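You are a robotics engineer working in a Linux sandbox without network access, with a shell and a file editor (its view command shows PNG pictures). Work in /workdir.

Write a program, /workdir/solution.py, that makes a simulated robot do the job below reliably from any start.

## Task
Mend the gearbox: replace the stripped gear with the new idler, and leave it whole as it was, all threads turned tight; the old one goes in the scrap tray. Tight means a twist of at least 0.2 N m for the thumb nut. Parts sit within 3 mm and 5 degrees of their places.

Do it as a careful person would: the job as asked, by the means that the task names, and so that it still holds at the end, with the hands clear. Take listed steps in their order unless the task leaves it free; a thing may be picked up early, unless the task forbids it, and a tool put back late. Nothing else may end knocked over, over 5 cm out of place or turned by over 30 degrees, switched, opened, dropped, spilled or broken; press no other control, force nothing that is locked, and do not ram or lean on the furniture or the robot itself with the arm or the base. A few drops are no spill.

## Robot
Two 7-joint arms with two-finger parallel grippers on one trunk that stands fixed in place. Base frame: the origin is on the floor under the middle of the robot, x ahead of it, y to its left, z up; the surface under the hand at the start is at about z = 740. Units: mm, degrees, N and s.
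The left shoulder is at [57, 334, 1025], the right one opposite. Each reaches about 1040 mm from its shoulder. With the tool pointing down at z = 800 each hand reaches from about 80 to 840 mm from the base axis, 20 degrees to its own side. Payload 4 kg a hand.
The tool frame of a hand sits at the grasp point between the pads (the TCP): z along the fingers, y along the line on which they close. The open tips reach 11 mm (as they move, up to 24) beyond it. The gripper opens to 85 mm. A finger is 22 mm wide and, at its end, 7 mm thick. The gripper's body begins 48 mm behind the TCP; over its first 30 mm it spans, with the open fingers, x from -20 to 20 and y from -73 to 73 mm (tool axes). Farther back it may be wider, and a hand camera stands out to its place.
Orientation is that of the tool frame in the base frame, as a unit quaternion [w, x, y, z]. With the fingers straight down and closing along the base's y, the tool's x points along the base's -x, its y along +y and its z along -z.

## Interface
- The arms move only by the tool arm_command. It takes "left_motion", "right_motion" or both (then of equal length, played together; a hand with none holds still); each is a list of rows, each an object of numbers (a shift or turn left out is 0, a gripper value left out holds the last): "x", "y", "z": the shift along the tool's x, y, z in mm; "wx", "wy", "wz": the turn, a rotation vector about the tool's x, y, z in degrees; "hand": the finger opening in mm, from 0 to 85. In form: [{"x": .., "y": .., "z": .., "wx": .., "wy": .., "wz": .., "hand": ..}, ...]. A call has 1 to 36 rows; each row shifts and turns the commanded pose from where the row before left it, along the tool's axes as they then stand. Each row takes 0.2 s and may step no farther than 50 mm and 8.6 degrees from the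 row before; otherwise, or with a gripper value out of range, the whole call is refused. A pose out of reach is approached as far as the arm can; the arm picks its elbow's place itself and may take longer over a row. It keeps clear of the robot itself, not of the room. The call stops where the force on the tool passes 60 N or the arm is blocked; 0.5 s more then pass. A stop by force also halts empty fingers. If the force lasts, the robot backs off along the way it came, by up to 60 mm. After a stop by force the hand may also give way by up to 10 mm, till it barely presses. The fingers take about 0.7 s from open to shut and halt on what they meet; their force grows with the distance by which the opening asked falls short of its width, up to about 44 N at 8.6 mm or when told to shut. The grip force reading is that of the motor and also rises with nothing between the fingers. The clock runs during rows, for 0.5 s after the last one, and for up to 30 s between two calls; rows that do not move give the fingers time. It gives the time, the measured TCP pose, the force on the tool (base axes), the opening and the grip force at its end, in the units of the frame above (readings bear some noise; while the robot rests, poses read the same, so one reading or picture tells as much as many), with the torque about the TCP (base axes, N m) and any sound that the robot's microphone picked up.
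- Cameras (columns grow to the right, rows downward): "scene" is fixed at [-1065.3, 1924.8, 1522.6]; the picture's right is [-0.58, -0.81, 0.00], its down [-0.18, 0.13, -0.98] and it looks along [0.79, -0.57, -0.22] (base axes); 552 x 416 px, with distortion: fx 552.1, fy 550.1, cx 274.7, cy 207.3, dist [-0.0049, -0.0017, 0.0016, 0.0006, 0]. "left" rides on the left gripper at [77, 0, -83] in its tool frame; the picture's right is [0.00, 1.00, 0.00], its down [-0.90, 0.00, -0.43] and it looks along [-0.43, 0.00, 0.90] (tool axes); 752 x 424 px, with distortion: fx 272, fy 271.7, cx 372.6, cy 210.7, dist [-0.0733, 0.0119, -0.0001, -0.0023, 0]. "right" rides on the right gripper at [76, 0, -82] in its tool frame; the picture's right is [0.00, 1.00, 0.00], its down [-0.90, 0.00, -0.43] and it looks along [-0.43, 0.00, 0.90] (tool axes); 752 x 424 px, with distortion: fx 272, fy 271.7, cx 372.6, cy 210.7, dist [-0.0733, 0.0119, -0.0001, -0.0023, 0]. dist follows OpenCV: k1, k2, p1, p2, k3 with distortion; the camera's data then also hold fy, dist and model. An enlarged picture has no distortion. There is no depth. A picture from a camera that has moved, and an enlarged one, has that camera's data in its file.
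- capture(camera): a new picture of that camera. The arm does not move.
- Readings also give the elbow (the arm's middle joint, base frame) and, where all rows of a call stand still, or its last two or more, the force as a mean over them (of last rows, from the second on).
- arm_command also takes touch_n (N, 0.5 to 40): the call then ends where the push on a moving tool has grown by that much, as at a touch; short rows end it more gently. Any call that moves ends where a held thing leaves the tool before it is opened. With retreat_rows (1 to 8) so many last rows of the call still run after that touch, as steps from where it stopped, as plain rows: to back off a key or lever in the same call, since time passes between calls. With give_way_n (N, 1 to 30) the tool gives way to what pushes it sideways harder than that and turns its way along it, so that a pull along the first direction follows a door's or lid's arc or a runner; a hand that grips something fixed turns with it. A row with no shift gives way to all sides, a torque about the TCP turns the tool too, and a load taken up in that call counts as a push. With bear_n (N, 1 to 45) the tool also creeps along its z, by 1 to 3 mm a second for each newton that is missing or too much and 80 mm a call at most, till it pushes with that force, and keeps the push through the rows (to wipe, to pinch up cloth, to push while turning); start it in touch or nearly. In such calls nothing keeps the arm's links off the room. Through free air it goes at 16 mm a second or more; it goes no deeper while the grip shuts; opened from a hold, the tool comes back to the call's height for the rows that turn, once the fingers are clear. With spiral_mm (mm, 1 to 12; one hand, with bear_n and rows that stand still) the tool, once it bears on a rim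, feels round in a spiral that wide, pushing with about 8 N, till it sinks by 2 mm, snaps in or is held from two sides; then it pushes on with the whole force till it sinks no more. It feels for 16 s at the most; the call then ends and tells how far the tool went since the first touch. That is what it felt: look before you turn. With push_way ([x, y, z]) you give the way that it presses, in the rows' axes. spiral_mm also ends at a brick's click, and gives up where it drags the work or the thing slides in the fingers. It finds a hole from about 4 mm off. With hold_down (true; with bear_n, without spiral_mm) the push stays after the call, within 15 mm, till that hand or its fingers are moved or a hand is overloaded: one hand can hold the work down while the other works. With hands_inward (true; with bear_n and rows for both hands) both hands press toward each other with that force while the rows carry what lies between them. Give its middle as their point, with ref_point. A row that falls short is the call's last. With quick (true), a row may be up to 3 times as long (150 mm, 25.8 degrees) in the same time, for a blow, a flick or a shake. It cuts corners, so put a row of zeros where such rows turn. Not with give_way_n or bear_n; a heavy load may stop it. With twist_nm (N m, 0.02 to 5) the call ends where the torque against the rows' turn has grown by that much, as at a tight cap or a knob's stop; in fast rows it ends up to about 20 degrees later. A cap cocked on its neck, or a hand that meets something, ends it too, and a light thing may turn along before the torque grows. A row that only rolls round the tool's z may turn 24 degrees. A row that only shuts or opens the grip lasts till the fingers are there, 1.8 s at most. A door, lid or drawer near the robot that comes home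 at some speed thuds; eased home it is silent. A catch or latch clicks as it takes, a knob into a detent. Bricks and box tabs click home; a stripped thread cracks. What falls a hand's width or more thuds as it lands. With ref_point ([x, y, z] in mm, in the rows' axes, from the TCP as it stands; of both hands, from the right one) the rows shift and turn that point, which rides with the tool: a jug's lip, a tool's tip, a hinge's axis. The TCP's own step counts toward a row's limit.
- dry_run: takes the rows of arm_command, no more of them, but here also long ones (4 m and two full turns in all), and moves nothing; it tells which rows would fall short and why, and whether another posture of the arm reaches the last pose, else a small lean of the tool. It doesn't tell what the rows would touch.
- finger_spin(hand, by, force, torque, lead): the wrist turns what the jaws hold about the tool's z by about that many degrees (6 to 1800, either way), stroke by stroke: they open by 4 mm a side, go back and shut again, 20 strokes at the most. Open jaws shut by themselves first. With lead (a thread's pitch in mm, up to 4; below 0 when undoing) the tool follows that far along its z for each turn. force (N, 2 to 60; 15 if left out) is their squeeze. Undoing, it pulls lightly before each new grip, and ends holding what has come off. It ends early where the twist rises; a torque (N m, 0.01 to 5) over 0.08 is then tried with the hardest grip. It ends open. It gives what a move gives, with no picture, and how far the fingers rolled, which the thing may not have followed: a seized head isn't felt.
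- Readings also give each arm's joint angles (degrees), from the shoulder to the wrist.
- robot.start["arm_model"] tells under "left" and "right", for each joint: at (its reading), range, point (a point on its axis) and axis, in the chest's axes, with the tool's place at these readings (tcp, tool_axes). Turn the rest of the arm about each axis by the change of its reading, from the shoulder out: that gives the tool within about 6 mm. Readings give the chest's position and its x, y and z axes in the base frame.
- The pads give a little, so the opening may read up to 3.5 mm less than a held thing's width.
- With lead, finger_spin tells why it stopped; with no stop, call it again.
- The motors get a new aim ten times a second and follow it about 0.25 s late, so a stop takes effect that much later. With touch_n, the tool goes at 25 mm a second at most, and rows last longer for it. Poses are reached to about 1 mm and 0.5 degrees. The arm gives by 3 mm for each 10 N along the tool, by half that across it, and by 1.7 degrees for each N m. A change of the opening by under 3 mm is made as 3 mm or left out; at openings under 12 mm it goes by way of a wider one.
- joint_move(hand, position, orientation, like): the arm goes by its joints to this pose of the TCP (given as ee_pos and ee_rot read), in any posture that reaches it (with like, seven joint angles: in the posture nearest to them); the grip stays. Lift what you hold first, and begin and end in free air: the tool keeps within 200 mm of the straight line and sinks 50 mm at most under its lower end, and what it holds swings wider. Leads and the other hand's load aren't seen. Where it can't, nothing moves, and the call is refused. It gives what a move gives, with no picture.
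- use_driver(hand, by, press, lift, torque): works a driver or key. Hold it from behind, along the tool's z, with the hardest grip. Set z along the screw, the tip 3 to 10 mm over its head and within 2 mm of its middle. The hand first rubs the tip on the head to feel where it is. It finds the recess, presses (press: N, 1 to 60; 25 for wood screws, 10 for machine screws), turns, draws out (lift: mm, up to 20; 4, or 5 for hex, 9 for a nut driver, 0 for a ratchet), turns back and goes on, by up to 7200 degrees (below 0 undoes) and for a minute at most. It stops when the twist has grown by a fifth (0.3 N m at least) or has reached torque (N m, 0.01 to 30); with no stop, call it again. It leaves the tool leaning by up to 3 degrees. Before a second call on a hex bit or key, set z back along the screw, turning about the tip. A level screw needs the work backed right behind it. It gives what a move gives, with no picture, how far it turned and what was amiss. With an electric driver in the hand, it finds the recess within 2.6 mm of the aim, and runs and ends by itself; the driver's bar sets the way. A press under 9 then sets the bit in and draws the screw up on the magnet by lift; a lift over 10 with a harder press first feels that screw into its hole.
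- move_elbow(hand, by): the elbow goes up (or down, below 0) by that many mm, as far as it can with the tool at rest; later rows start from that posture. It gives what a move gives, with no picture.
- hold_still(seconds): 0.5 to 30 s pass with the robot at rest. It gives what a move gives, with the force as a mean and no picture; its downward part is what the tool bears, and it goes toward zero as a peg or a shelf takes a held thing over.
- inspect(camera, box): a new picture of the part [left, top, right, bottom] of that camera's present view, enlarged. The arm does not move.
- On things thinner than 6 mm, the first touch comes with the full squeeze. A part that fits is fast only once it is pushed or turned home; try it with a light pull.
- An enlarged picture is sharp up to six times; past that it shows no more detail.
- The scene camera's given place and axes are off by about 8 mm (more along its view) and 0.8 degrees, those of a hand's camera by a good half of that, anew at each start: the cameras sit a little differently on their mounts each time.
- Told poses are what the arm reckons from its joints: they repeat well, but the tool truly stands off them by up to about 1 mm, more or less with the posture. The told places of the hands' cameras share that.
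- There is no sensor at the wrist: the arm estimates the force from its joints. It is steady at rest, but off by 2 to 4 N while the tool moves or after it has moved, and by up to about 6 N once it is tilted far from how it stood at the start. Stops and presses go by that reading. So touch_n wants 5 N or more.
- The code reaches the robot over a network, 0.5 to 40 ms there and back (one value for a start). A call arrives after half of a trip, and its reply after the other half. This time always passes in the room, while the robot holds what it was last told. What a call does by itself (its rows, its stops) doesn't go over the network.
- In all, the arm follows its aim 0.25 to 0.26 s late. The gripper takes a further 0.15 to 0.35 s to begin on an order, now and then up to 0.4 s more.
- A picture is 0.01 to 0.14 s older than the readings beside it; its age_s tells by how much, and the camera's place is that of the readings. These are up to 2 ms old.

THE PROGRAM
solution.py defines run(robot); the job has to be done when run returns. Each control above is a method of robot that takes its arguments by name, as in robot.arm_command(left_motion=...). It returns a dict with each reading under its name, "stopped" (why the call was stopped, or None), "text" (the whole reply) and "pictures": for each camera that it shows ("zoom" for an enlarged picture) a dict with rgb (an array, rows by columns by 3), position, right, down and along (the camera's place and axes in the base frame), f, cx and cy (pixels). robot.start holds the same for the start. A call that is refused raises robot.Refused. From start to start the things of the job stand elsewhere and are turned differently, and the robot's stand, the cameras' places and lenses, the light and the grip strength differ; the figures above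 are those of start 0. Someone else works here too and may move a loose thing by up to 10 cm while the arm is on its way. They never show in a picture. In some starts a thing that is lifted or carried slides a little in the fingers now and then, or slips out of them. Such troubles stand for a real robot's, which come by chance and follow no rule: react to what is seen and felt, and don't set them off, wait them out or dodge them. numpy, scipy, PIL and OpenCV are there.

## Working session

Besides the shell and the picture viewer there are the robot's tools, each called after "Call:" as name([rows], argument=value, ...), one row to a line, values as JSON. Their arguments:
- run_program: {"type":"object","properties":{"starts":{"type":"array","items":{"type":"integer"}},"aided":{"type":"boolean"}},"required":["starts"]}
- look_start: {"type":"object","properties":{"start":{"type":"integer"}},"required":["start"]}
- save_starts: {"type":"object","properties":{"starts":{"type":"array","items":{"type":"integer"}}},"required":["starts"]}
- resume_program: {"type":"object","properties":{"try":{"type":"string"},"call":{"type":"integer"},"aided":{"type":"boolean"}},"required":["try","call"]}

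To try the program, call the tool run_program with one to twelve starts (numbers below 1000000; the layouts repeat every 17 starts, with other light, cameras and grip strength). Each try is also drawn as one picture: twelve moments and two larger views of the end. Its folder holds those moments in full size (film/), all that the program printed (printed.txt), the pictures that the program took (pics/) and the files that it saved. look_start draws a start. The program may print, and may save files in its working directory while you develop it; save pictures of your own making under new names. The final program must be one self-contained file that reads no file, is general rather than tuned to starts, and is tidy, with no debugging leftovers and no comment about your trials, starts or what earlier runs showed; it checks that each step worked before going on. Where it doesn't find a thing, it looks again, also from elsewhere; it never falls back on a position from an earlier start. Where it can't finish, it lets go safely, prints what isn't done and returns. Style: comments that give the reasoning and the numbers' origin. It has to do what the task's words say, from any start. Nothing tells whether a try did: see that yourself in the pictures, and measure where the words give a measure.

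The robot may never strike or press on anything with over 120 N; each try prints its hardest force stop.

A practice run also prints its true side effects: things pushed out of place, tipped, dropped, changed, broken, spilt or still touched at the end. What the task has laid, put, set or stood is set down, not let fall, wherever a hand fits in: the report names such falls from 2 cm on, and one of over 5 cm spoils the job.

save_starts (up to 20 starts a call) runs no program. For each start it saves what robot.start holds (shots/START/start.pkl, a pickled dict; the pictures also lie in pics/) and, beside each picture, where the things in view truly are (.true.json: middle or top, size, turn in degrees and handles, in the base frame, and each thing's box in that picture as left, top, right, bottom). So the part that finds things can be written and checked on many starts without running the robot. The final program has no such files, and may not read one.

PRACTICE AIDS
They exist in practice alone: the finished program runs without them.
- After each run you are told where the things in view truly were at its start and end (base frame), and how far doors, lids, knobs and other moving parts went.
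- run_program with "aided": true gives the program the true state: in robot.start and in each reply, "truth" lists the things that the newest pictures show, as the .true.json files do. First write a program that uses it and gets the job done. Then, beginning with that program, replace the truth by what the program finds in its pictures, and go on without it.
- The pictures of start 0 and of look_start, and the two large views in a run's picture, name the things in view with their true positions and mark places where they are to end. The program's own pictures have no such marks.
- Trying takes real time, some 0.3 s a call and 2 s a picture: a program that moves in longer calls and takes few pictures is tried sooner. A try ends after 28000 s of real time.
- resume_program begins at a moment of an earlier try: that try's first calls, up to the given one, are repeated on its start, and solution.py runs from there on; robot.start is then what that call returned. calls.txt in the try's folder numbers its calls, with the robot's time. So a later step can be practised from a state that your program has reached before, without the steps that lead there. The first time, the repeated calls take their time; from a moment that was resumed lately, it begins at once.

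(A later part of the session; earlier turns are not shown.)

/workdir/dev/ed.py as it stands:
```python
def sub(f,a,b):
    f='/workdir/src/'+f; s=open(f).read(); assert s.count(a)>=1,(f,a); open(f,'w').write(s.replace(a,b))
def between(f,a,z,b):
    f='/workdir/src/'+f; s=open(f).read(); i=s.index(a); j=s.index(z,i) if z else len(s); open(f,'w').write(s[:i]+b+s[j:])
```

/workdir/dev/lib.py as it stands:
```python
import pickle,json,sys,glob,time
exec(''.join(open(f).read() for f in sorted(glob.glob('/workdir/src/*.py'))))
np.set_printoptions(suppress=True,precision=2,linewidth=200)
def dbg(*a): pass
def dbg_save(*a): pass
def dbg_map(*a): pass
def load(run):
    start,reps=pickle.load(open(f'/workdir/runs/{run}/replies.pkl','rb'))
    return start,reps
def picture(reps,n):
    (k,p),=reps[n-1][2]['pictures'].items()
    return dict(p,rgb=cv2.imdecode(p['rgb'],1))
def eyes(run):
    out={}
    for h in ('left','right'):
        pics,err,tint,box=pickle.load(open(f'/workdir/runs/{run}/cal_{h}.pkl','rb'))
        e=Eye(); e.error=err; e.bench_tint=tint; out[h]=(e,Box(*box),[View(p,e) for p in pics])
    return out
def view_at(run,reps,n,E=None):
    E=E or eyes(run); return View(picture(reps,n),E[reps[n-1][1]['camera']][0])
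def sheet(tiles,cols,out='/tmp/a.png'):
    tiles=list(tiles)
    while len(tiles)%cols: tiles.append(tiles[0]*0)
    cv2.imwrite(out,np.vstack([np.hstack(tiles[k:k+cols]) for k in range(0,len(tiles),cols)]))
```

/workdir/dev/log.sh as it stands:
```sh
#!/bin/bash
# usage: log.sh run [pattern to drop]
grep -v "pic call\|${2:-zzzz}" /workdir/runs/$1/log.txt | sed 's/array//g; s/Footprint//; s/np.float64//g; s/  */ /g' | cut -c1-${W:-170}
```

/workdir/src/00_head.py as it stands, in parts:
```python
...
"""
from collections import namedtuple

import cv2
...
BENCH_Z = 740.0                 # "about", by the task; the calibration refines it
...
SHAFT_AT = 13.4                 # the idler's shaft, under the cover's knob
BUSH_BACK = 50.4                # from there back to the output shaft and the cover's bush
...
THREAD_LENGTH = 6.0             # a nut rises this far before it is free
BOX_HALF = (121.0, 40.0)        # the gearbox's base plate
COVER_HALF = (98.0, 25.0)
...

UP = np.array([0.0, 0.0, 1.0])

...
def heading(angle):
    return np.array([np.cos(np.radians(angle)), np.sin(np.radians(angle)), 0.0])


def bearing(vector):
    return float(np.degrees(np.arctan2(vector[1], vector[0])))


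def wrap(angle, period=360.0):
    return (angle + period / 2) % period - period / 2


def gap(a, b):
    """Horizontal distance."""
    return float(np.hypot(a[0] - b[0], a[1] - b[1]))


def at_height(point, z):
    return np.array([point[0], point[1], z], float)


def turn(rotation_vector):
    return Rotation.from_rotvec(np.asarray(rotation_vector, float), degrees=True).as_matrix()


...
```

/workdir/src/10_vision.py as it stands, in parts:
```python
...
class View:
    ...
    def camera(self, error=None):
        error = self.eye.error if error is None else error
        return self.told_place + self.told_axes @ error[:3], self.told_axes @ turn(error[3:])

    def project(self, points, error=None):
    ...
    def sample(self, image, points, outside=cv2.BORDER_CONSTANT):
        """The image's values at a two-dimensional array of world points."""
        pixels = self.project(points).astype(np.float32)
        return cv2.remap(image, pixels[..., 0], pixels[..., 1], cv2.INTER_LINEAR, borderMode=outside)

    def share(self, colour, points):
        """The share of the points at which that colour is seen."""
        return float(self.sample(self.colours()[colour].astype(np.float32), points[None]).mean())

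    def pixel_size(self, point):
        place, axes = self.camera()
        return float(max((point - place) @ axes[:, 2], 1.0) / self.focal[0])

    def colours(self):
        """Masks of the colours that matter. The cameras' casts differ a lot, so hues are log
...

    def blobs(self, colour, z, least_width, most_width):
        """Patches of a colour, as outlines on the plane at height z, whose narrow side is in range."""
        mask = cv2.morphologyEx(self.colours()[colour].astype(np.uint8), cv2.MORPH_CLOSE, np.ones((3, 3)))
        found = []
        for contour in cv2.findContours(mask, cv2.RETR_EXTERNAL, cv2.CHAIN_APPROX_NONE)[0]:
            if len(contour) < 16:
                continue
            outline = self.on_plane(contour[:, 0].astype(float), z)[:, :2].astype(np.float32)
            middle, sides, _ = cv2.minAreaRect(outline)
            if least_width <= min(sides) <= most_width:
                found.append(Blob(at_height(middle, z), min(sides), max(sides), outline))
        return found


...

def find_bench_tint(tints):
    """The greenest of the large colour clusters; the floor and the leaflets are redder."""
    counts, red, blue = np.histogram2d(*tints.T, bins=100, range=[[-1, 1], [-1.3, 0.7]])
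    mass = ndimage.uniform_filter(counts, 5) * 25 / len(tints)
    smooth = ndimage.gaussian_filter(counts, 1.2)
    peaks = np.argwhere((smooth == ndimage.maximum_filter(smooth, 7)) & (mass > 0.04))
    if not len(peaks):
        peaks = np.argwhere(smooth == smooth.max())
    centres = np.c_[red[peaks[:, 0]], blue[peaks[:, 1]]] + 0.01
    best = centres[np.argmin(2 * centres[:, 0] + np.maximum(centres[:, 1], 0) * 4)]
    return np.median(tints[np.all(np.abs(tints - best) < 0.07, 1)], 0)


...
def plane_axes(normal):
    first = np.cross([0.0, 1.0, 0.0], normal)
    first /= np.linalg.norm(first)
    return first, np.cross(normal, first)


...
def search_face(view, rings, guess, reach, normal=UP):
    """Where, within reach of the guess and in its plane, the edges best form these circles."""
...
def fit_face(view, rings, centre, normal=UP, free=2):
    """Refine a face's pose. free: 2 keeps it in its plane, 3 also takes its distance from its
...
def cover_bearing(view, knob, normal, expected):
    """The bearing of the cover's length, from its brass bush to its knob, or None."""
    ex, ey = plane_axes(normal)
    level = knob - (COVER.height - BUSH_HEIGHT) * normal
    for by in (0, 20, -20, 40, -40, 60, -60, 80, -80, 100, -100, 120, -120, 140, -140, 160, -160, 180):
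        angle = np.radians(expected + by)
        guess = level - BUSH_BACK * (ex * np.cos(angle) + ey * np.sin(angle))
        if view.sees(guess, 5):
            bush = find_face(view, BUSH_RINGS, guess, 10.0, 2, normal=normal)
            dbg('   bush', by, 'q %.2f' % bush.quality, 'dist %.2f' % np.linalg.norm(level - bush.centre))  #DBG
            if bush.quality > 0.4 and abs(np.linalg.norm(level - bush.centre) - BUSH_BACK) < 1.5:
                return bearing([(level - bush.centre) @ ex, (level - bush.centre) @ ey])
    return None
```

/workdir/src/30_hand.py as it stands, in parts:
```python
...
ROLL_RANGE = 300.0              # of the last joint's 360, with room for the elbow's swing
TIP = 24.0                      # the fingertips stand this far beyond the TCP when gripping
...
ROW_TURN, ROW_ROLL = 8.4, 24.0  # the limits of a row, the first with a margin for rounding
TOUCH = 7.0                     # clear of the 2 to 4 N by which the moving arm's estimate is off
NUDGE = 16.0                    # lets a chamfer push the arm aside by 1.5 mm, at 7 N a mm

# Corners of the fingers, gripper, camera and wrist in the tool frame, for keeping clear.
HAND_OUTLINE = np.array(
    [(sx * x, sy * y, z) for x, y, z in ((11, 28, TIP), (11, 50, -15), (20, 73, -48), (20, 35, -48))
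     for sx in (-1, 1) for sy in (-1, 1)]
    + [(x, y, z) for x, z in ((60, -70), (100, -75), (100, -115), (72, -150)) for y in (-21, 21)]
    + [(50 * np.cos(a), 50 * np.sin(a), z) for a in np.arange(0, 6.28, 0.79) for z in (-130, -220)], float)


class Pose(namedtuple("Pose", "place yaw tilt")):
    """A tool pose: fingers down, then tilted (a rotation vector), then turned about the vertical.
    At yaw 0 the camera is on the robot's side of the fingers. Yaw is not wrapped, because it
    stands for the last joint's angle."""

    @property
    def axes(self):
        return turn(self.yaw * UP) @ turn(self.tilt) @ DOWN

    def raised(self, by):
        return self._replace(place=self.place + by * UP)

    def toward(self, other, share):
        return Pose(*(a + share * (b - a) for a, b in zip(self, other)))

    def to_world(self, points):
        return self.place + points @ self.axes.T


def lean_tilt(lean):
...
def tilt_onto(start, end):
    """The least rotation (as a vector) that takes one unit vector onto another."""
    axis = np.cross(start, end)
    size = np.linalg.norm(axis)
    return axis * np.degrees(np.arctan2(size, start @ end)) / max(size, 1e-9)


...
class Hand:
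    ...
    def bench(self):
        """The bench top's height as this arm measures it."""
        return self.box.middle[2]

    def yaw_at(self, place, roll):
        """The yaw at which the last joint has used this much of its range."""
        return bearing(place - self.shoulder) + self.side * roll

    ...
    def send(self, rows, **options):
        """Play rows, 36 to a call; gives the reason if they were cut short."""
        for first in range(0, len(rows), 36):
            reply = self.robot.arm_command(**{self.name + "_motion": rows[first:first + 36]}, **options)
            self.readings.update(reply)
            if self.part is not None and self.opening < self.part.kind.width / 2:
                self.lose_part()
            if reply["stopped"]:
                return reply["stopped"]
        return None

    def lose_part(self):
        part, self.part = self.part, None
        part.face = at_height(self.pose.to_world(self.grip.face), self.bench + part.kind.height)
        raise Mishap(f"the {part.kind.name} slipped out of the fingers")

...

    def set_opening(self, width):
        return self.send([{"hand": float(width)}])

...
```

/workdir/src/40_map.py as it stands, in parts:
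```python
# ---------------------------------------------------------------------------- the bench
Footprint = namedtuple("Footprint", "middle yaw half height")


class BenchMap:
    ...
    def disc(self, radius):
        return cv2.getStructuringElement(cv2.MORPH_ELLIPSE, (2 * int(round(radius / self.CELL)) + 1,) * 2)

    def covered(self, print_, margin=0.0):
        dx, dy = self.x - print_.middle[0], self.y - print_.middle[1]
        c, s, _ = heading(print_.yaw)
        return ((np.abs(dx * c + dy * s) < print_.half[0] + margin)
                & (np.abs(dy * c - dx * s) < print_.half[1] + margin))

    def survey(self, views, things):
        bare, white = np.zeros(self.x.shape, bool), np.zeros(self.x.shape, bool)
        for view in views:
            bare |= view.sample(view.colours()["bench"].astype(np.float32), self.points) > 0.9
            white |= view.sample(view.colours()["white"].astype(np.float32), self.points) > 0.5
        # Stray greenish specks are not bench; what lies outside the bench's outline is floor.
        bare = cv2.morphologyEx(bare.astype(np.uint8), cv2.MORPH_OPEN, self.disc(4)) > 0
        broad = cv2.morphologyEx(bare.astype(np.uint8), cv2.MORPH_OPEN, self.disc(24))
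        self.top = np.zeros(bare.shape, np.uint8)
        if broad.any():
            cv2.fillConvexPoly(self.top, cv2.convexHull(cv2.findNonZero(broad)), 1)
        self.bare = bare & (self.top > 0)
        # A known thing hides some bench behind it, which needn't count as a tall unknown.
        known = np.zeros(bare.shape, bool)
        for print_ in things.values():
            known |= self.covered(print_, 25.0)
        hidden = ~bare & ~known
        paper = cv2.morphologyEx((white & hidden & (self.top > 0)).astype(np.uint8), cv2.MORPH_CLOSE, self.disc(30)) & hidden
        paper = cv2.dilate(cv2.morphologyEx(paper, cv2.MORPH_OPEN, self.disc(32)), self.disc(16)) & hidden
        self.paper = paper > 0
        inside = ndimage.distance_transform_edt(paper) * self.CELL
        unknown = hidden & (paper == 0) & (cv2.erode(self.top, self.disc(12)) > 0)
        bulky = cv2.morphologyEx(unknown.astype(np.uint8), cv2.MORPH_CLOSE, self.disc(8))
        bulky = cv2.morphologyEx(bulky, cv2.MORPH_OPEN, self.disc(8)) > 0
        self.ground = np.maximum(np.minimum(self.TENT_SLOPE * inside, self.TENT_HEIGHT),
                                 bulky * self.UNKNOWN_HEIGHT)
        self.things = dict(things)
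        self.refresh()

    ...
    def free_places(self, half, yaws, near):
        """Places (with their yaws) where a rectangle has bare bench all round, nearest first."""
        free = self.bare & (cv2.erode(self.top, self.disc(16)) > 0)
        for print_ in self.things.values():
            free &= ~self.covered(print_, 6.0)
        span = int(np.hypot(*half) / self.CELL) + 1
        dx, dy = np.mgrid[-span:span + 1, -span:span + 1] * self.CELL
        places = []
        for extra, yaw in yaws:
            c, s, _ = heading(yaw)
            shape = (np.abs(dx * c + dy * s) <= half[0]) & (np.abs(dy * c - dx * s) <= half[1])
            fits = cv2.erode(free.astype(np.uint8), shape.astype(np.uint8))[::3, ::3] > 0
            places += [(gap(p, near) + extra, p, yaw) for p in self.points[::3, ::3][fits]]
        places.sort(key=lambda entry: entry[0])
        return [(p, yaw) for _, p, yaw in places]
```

```bash
cd /workdir && head -c 900 runs/016_start18/printed.txt; echo; grep -o "^{.\{0,200\}" runs/016_start18/printed.txt; cat runs/016_start18/log.txt | cut -c1-150
cat > /tmp/v.py <<'E'
exec(open('/workdir/dev/lib.py').read())
run='014_start21'; s,r=load(run); E=eyes(run)
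box=E['left'][1]
tiles=[]
for n in (122,124):
    v=view_at(run,r,n,E)
    for z in (5,32):
        a,b=np.mgrid[-60:60:0.4,-135:135:0.4]
        pts=box.middle+b[...,None]*heading(box.yaw)+a[...,None]*heading(box.yaw+90)+z*UP
        im=v.sample(v.rgb,pts)[...,::-1].copy()
        for k in range(-120,121,20): cv2.line(im,(int((k+135)/.4),0),(int((k+135)/.4),8),(0,0,255))
        for k in range(-40,41,10): cv2.line(im,(0,int((k+60)/.4)),(8,int((k+60)/.4)),(0,0,255))
        h=(121,40) if z<10 else (101,37)
        cv2.rectangle(im,(int((135-h[0])/.4),int((60-h[1])/.4)),(int((135+h[0])/.4),int((60+h[1])/.4)),(0,255,255))
        tiles.append(im)
sheet(tiles,2)
E
python3 /tmp/v.py
```

```text
['time: 7.8', 'right_ee_pos: [387.5, -248.5, 1129.6]', 'right_ee_rot: [-0.001, -0.001, 1.0, -0.001]', 'right_joint angles: [-34.1, 7.4, -54.7, 86.5, 6.1, 89.4, 159.6]', 'right_elbow: [96.2, -363.9, 1443.1]']
{'stopped': None, 'every row is in reach': '', 'truth': [{'name': 'output gear', 'centre': [630.0, -72.0, 778.0], 'size': [56.0, 56.0, 23.0], 'yaw': -90.0, 'tilt': 0, 'foot_top_z': [767.0, 790.0]}, {'name': 'idler', 'centre': [724.0, 111.0, 751.0], 'size': [52.0, 52.0, 23.0], 'yaw': -145.0, 'tilt': 0, 'foot_top_z': [740.0, 763.0]}, {'name': 'gearbox cover', 'centre': [630.0, -35.0, 799.0], 'size': [196.0, 50.0, 18.0], 'yaw': -90.0, 'tilt': 0, 'foot_top_z': [790.0, 808.0]}, {'name': 'thumb nut', 'centre': [630.0, 49.0, 805.0], 'size': [26.0, 26.0, 19.0], 'yaw': -90.0, 'tilt': 0, 'foot_top_z': [795.0, 814.0]}, {'name': 'thumb nut', 'centre': [630.0, -119.0, 805.0], 'size': [26.0, 26.0,
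{'stopped': None, 'every row is in reach': '', 'truth': [{'name': 'output gear', 'centre': [630.0, -72.0, 778.0], 'size': [56.0, 56.0, 23.0], 'yaw': -90.0, 'tilt': 0, 'foot_top_z': [767.0, 790.0]}, {'n
   0 travel left [ 330.  470. 1100.] yaw 56 [0. 0. 0.] top 799 stretch 490 off 0.4 
   0 travel right [ 540. -100.  900.] yaw -34 [0. 0. 0.] top 799 stretch 567 off 0.9 
```

View /tmp/a.png

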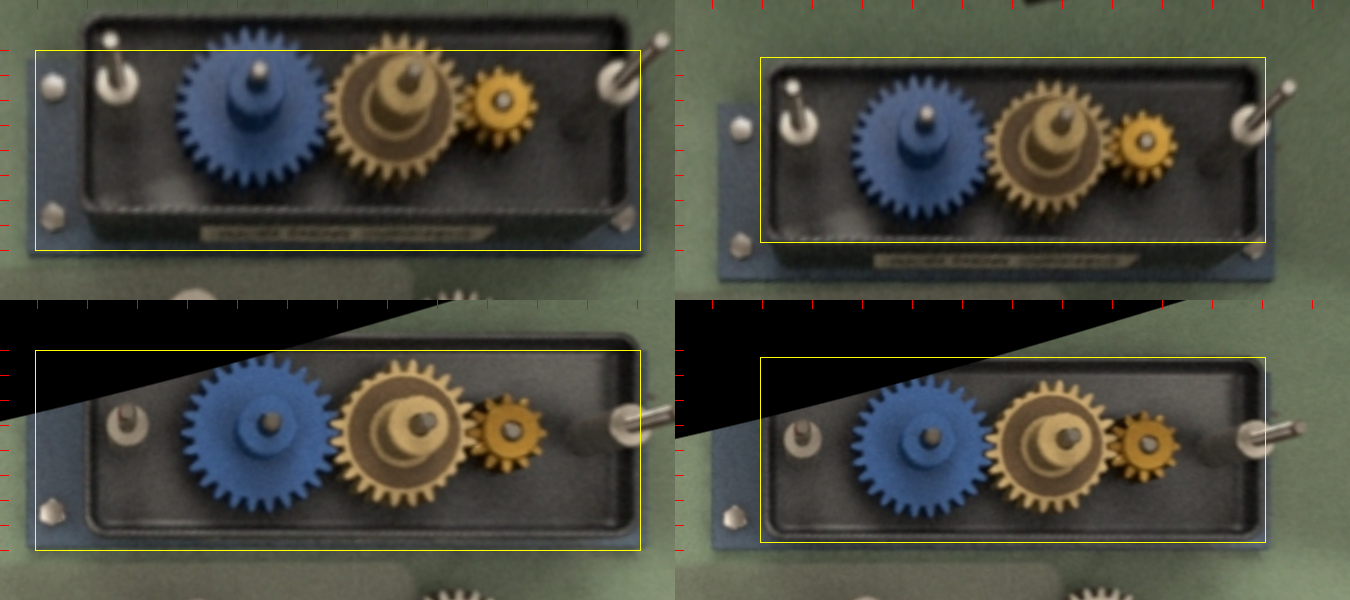

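```bash
cd /workdir && dev/log.sh 014_start21 "stroke\|travel" | grep -A22 MISHAP | cut -c1-70 | tr '\n' ';'; echo; cat runs/01[234]*/log.txt | grep "bush 0 " | awk '{print $5,$7}' | sort -n | awk 'NR<=8{printf "%s/%s ",$1,$2} END{print NR}'; cat > /tmp/v.py <<'E'
exec(open('/workdir/dev/lib.py').read())
t=[]
for r in ('014_start4','014_start11','014_start13','014_start19'):
    im=cv2.imread(f'runs/{r}/map.png'); 
    ys,xs=np.nonzero(im.sum(2)>0)
    H,W=im.shape[:2]
    print(r,'x',60+(H-ys.max())*2,60+(H-ys.min())*2,'y',-800+(W-xs.max())*2,-800+(W-xs.min())*2)
    t.append(im[20:400,0:640])
sheet(t,2)
E
python3 /tmp/v.py
```

```text
 314 MISHAP the cover slipped out of the fingers; 318 examine cover [608.62 7.39 764.63] [11.7 16.29 5.76] q 0.93; 318 bush 0 q 0.85 dist 49.15; 319 examine cover [608.65 7.33 764.28] [ 0.03 -0.06 -0.35] q 0.96; 319 bush 0 q 0.83 dist 48.81; 319 bush 20 q 0.33 dist 61.58; 319 bush -20 q 0.19 dist 48.53; 319 bush 40 q 0.41 dist 49.12; 321 examine cover [607.63 6.98 766.12] [-0.83 -0.37 1.49] q 0.90; 321 bush 0 q 0.40 dist 55.36; 321 bush 20 q 0.24 dist 48.08; 321 bush -20 q 0.17 dist 48.48; 321 bush 40 q 0.30 dist 56.92; 321 bush -40 q 0.94 dist 49.78; 328 candidates cover [(np.float32(0.75), ([609., -44.])), (np.float32; 333 examine cover [608.19 6.61 765.34] [-1.23 50.51 6.47] q 0.89; 333 bush 0 q 0.85 dist 49.43; 334 examine cover [608.79 7.38 763.74] [ 0.6 0.77 -1.6 ] q 0.94; 334 bush 0 q 0.81 dist 48.54; 334 bush 20 q 0.29 dist 61.51; 334 bush -20 q 0.26 dist 46.82; 334 bush 40 q 0.49 dist 49.85; 336 examine cover [607.54 6.74 765.8 ] [-0.32 -0.65 0.46] q 0.91;
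0.17/53.92 0.17/54.74 0.30/46.31 0.33/53.96 0.35/54.31 0.36/46.47 0.40/55.34 0.40/55.36 80
014_start4 x 530 1152 y -258 800
014_start11 x 482 1152 y -362 728
014_start13 x 482 1148 y -310 776
014_start19 x 478 1152 y -258 800
```

View /tmp/a.png

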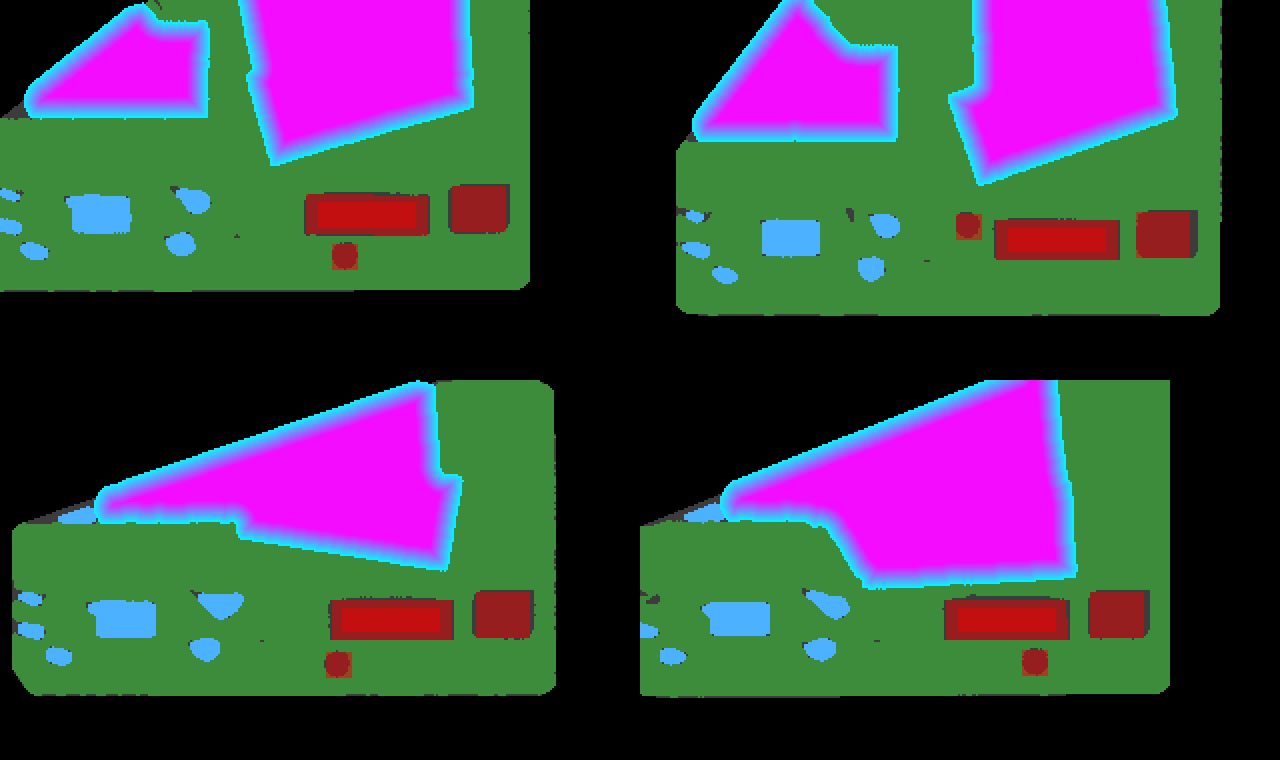

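```bash
cd /workdir && cp -r src dev/src_v1 && cat > /tmp/e.py <<'E'
exec(open('/workdir/dev/ed.py').read())
# ---------------- head
sub('00_head.py','from collections import namedtuple\n','import copy\nfrom collections import namedtuple\n')
between('00_head.py','BOX_HALF = (121.0','UP = np.array','''PINION_AT, PINION_RADIUS = 50.0, 16.0
BOX_HALF, BASE_HEIGHT = (122.0, 41.0), 5.0      # the gearbox's base plate
TUB_HALF, TUB_HEIGHT = (99.0, 35.0), 37.0       # the housing on it
COVER_HALF = (98.0, 25.0)
TRAY_HALF, TRAY_HEIGHT, TRAY_FLOOR = (55.0, 45.0), 25.0, 4.0
BUSH_RINGS = (6.2, 4.15)


class Kind(namedtuple("Kind", "name colour rings body height radius depth")):
    """rings: radii of the flat top's rim and of its bore's chamfer. body: its cylinders, each as
    radius, from and to (down from the top); the first is where it is gripped. depth: how far
    below the top the fingertips reach, 2 to 4 mm short of what lies beneath."""

    @property
    def width(self):
        return 2 * self.body[0][0]

    def shapes(self):
        """Its convex pieces as corner points, with the top face's middle at 0 and its axis along z."""
        rim = np.array([heading(angle) for angle in range(0, 360, 15)])
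        shapes = [np.vstack([radius * rim - top * UP, radius * rim - foot * UP]) for radius, top, foot in self.body]
        if self is COVER:
            shapes.append(np.array([(a * COVER_HALF[0] - SHAFT_AT, b * COVER_HALF[1], -down)
                                    for a in (-1, 1) for b in (-1, 1) for down in (self.body[0][2], self.height)]))
        return shapes


GEAR_BODY = ((10.0, 0.0, 12.5), (26.0, 12.5, 22.5))
NUT = Kind("thumb nut", "brass", (12.1, 4.1), ((13.0, 0.0, 11.0), (7.7, 11.0, 19.0)), 19.0, 13.0, 14.0)
COVER = Kind("cover", "white", (10.2, 4.15), ((11.0, 0.0, 13.0),), 18.0, 25.0, 10.5)
OLD_GEAR = Kind("stripped gear", "beige", (9.15, 4.0), GEAR_BODY, 22.5, 26.0, 10.0)
IDLER = Kind("idler", "white", (9.15, 4.0), GEAR_BODY, 22.5, 26.0, 10.0)

''')
# ---------------- vision
between('10_vision.py','    def blobs(self','def find_bench_tint','''    def without(self, shapes):
        """The same view, with these convex shapes wiped from its colours."""
        keep = np.ones(self.size[::-1], np.uint8)
        for points in shapes:
            cv2.fillConvexPoly(keep, cv2.convexHull(self.project(points).astype(np.int32)), 0)
        other = copy.copy(self)
        other._colours = {name: mask & (keep > 0) for name, mask in self.colours().items()}
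        return other


''')
between('10_vision.py','    def share(self','    def pixel_size','')
sub('10_vision.py','if bush.quality > 0.4 and abs(np.linalg.norm(level - bush.centre) - BUSH_BACK) < 1.5:','if bush.quality > 0.55 and abs(np.linalg.norm(level - bush.centre) - BUSH_BACK) < 3.5:')
open('/workdir/src/15_lie.py','w').write('''# ---------------------------------------------------------------------------- fallen parts
class Lie(namedtuple("Lie", "face frame quality")):
    """How a part lies: the middle of its top face, and its axes as a matrix's columns."""

    @property
    def axis(self):
        return self.frame[:, 2]

    def shapes(self, kind):
        return [self.face + shape @ self.frame.T for shape in kind.shapes()]


def tipped_frames(most, step):
    """Frames whose axes are spread evenly, up to that angle from the vertical."""
    return [turn(azimuth * UP) @ turn([0.0, tip, 0.0]) for tip in np.arange(0, most + 1, step)
            for azimuth in np.linspace(0, 360, max(1, round(360 * np.sin(np.radians(tip)) / step)), endpoint=False)]


class Screen:
    """A view's evidence for a colour, on a plane through a point and square to the line of sight.
    The colour counts for a part and the bench against it. A white highlight may well be on
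    brass; anything else may be behind the part or hide it."""

    def __init__(self, view, colour, point, reach, cell):
        self.eye, self.point, self.cell = view.camera()[0], point, cell
        self.sight = (point - self.eye) / np.linalg.norm(point - self.eye)
        self.axes = np.array(plane_axes(-self.sight))
        self.half = int(reach / cell)
        masks = view.colours()
        evidence = np.select([masks[colour], masks["bench"] | masks["red"] | masks["blue"], view.rgb.min(2) > 215],
                             [1.0, -1.0, 0.4], -0.3).astype(np.float32)
        steps = np.moveaxis(np.mgrid[-self.half:self.half + 1, -self.half:self.half + 1], 0, -1) * cell
        self.evidence = view.sample(evidence, point + steps @ self.axes)

    def cells(self, points):
        """Where points appear, in cells from the middle."""
        rays = points - self.eye
        hits = self.eye + rays * ((self.point - self.eye) @ self.sight / (rays @ self.sight))[:, None]
        return (hits - self.point) @ self.axes.T / self.cell

    def sums(self, shapes):
        """The evidence within the shapes' outline in mm2, for every shift of it."""
        corners = [self.cells(shape) for shape in shapes]
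        half = int(np.abs(np.vstack(corners)).max()) + 1
        mask = np.zeros((2 * half + 1,) * 2, np.uint8)
        for points in corners:
            hull = cv2.convexHull(((points[:, ::-1] + half) * 16).astype(np.int32))
            cv2.fillConvexPoly(mask, hull, 1, shift=4)
        return cv2.filter2D(self.evidence, -1, mask.astype(np.float32), borderType=cv2.BORDER_CONSTANT) * self.cell ** 2


def match_body(views, kind, middle, offsets, frames, cell, bench):
    """Of these frames and these offsets of a round part's middle, the pair whose outlines suit
    the views best. The quality is the evidence over the area that the part shows when upright."""
    reach = np.abs(offsets).max() * 1.3 + kind.radius + 8
    screens = [Screen(view, kind.colour, middle, reach, cell) for view in views]
    spots = [tuple(np.clip(np.round(s.cells(middle + offsets)).astype(int) + s.half, 0, 2 * s.half).T) for s in screens]
    best = Lie(middle, frames[0], -np.inf)
    for frame in frames:
        lie = Lie(middle + frame[:, 2] * kind.height / 2, frame, 0.0)
        shapes = lie.shapes(kind)
        score = np.mean([s.sums(shapes)[spot] for s, spot in zip(screens, spots)], 0) / (np.pi * kind.radius ** 2)
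        # It can't be in the bench, and is likelier on it than on something else.
        over = np.vstack(shapes)[:, 2].min() + offsets[:, 2] - bench
        score -= np.where(over < -2, 9.0, np.clip(over - 1, 0, 4) * 0.008)
        k = int(np.argmax(score))
        if score[k] > best.quality:
            best = Lie(lie.face + offsets[k], frame, float(score[k]))
    return best


def find_body(views, kind, guess, bench):
    """How a nut or gear lies near the guess, from its outlines: roughly, then ever more finely."""
    lie = Lie(at_height(guess, bench + 45 + kind.height / 2), np.eye(3), 0.0)
    for reach, step, most, angle in (((42, 42, 42), 3.0, 180, 45), ((12, 12, 18), 1.5, 180, 15), ((3, 3, 4), 0.5, 16, 4)):
        offsets = np.stack(np.meshgrid(*(np.arange(-r, r + 0.1, step) for r in reach)), -1).reshape(-1, 3)
        frames = [lie.frame @ frame for frame in tipped_frames(most, angle)]
        lie = match_body(views, kind, lie.face - lie.axis * kind.height / 2, offsets, frames, max(0.4, step / 2), bench)
    return lie


def find_cover(views, guess, bench):
    """How the cover lies near the guess. Its plate is clear, so the knob and the bush have to tell."""
    best = Lie(guess, np.eye(3), 0.0)
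    for view in views:
        sight = guess - view.camera()[0]
        starts = [(*search_face(view, COVER.rings, guess + sight * (bench + height - guess[2]) / sight[2], 62.0, frame[:, 2]), frame[:, 2])
                  for height in (20, 38, 56, 74) for frame in tipped_frames(44, 22)]
        starts.sort(key=lambda start: -start[1])
        for centre, _, normal in starts[:8]:
            knob = fit_face(view, COVER.rings, centre, normal, 5)
            if knob.quality > max(best.quality, 0.5) and knob.centre[2] > bench + 8:
                yaw = cover_bearing(view, knob.centre, knob.normal, 0.0)
                if yaw is not None:
                    best = Lie(knob.centre, np.c_[(*plane_axes(knob.normal), knob.normal)] @ turn(yaw * UP), knob.quality)
    return best


''')
# ---------------- hand
between('30_hand.py','# Corners of the fingers','class Pose(','''# Corners of the fingers, gripper, camera and wrist in the tool frame, for keeping clear.
HAND_OUTLINE = np.array(
    [(sx * x, sy * y, z) for x, y, z in ((11, 28, TIP), (11, 50, -15), (20, 73, -48), (20, 35, -48))
     for sx in (-1, 1) for sy in (-1, 1)]
    + [(x, y, z) for x, z in ((60, -70), (100, -75), (100, -115), (72, -150)) for y in (-21, 21)]
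    + [(50 * np.cos(a), 50 * np.sin(a), z) for a in np.arange(0, 6.28, 0.79) for z in (-130, -220, -320)], float)


def tip_reach(opening):
    """How far the fingertips stand beyond the TCP. They swing on 57 mm links: 11 open, 24 shut."""
    return np.sqrt(57.0 ** 2 - ((opening - 11.0) / 2) ** 2) - 33.0


def finger_outline(opening):
    """Points on both fingers in the tool frame; they thicken from 7 mm at their ends."""
    return np.array([(x, side * (opening / 2 + share * thick), tip_reach(opening) - back)
                     for thick, back in ((7, 0), (9, 12), (16, 22), (25, 40))
                     for share in (0, 1) for side in (-1, 1) for x in (-11, 0, 11)])


''')
between('30_hand.py','''    @property
    def pose(self):''','''    @property
    def opening''','''    @property
    def pose(self):
        w, x, y, z = self.readings[self.name + "_ee_rot"]
        return self.pose_with(np.array(self.readings[self.name + "_ee_pos"], float),
                              Rotation.from_quat([x, y, z, w]).as_matrix())

    def pose_with(self, place, axes):
        """The pose with these tool axes, its yaw as near as can be to the middle of the wrist's range."""
        swing = tilt_onto(UP, -axes[:, 2])
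        middle = self.yaw_at(place, ROLL_RANGE / 2)
        yaw = middle + wrap(bearing(-(turn(-swing) @ axes)[:, 0]) - middle)
        return Pose(place, yaw, turn(-yaw * UP) @ swing)

''')
sub('30_hand.py','if self.part is not None and self.opening < self.part.kind.width / 2:','if self.part is not None and self.opening < EMPTY:')
sub('30_hand.py','''TOUCH = 7.0 ''','''EMPTY = 6.0                     # fingers that shut further hold none of the parts
USUAL_POSTURE = [-20, 25, -50, 85, 18, 82, 145]     # joint angles with room to reach all over the bench
TOUCH = 7.0 ''')
sub('30_hand.py','''        part.face = at_height(self.pose.to_world(self.grip.face), self.bench + part.kind.height)
''','''        part.face, part.astray = at_height(self.pose.place, self.bench + part.kind.height), True
''')
sub('30_hand.py','''    def set_opening(self, width):''','''    def take_usual_posture(self):
        """With its second joint bent the other way, an arm runs into its first joint's stop."""
        if self.readings[self.name + "_joint angles"][1] < 0:
            self.readings.update(self.robot.joint_move(
                hand=self.name, position=at_height(self.pose.place, 1130.0).tolist(),
                orientation=[0, 0, 1, 0], like=USUAL_POSTURE))

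    def set_opening(self, width):''')
# ---------------- map
sub('40_map.py','''Footprint = namedtuple("Footprint", "middle yaw half height")
''','''class Footprint(namedtuple("Footprint", "middle yaw half height")):
    """A box that stands on the bench."""

    def beyond(self, points):
        """How far points lie outside its outline; below 0 inside."""
        along, across = (np.abs((points - self.middle) @ heading(self.yaw + by)) for by in (0, 90))
        return np.maximum(along - self.half[0], across - self.half[1])

    def distance(self, points):
        """From the nearest of the points; below 0 if one is inside."""
        return float(np.maximum(self.beyond(points), points[:, 2] - BENCH_Z - self.height).min())

    def walls(self, thickness=4.0):
        """The four walls that it has if it is hollow."""
        return [Footprint(self.middle + (self.half[k % 2] - thickness / 2) * heading(self.yaw + 90 * k),
                          self.yaw + 90 * k, (thickness / 2, self.half[1 - k % 2]), self.height) for k in range(4)]
''')
between('40_map.py','''        dx, dy = self.x - print_.middle[0]''','    def survey','''        return print_.beyond(self.points) < margin

''')
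sub('40_map.py','''        """Places (with their yaws) where a rectangle has bare bench all round, nearest first."""
        free = self.bare & (cv2.erode(self.top, self.disc(16)) > 0)
''','''        """Places (with their yaws) where a rectangle has bare bench all round, nearest first.
        Those by the bench's edge count as farther, since a part may roll."""
        to_edge = ndimage.distance_transform_edt(self.top) * self.CELL
        free, risk = self.bare & (to_edge > 16), 1.5 * np.maximum(0.0, 110.0 - to_edge[::3, ::3])
''')
sub('40_map.py','''            places += [(gap(p, near) + extra, p, yaw) for p in self.points[::3, ::3][fits]]''','''            places += [(gap(p, near) + extra + r, p, yaw) for p, r in zip(self.points[::3, ::3][fits], risk[fits])]''')
E
python3 /tmp/e.py && grep -n "share(" src/*.py
```

```text
(no output)
```

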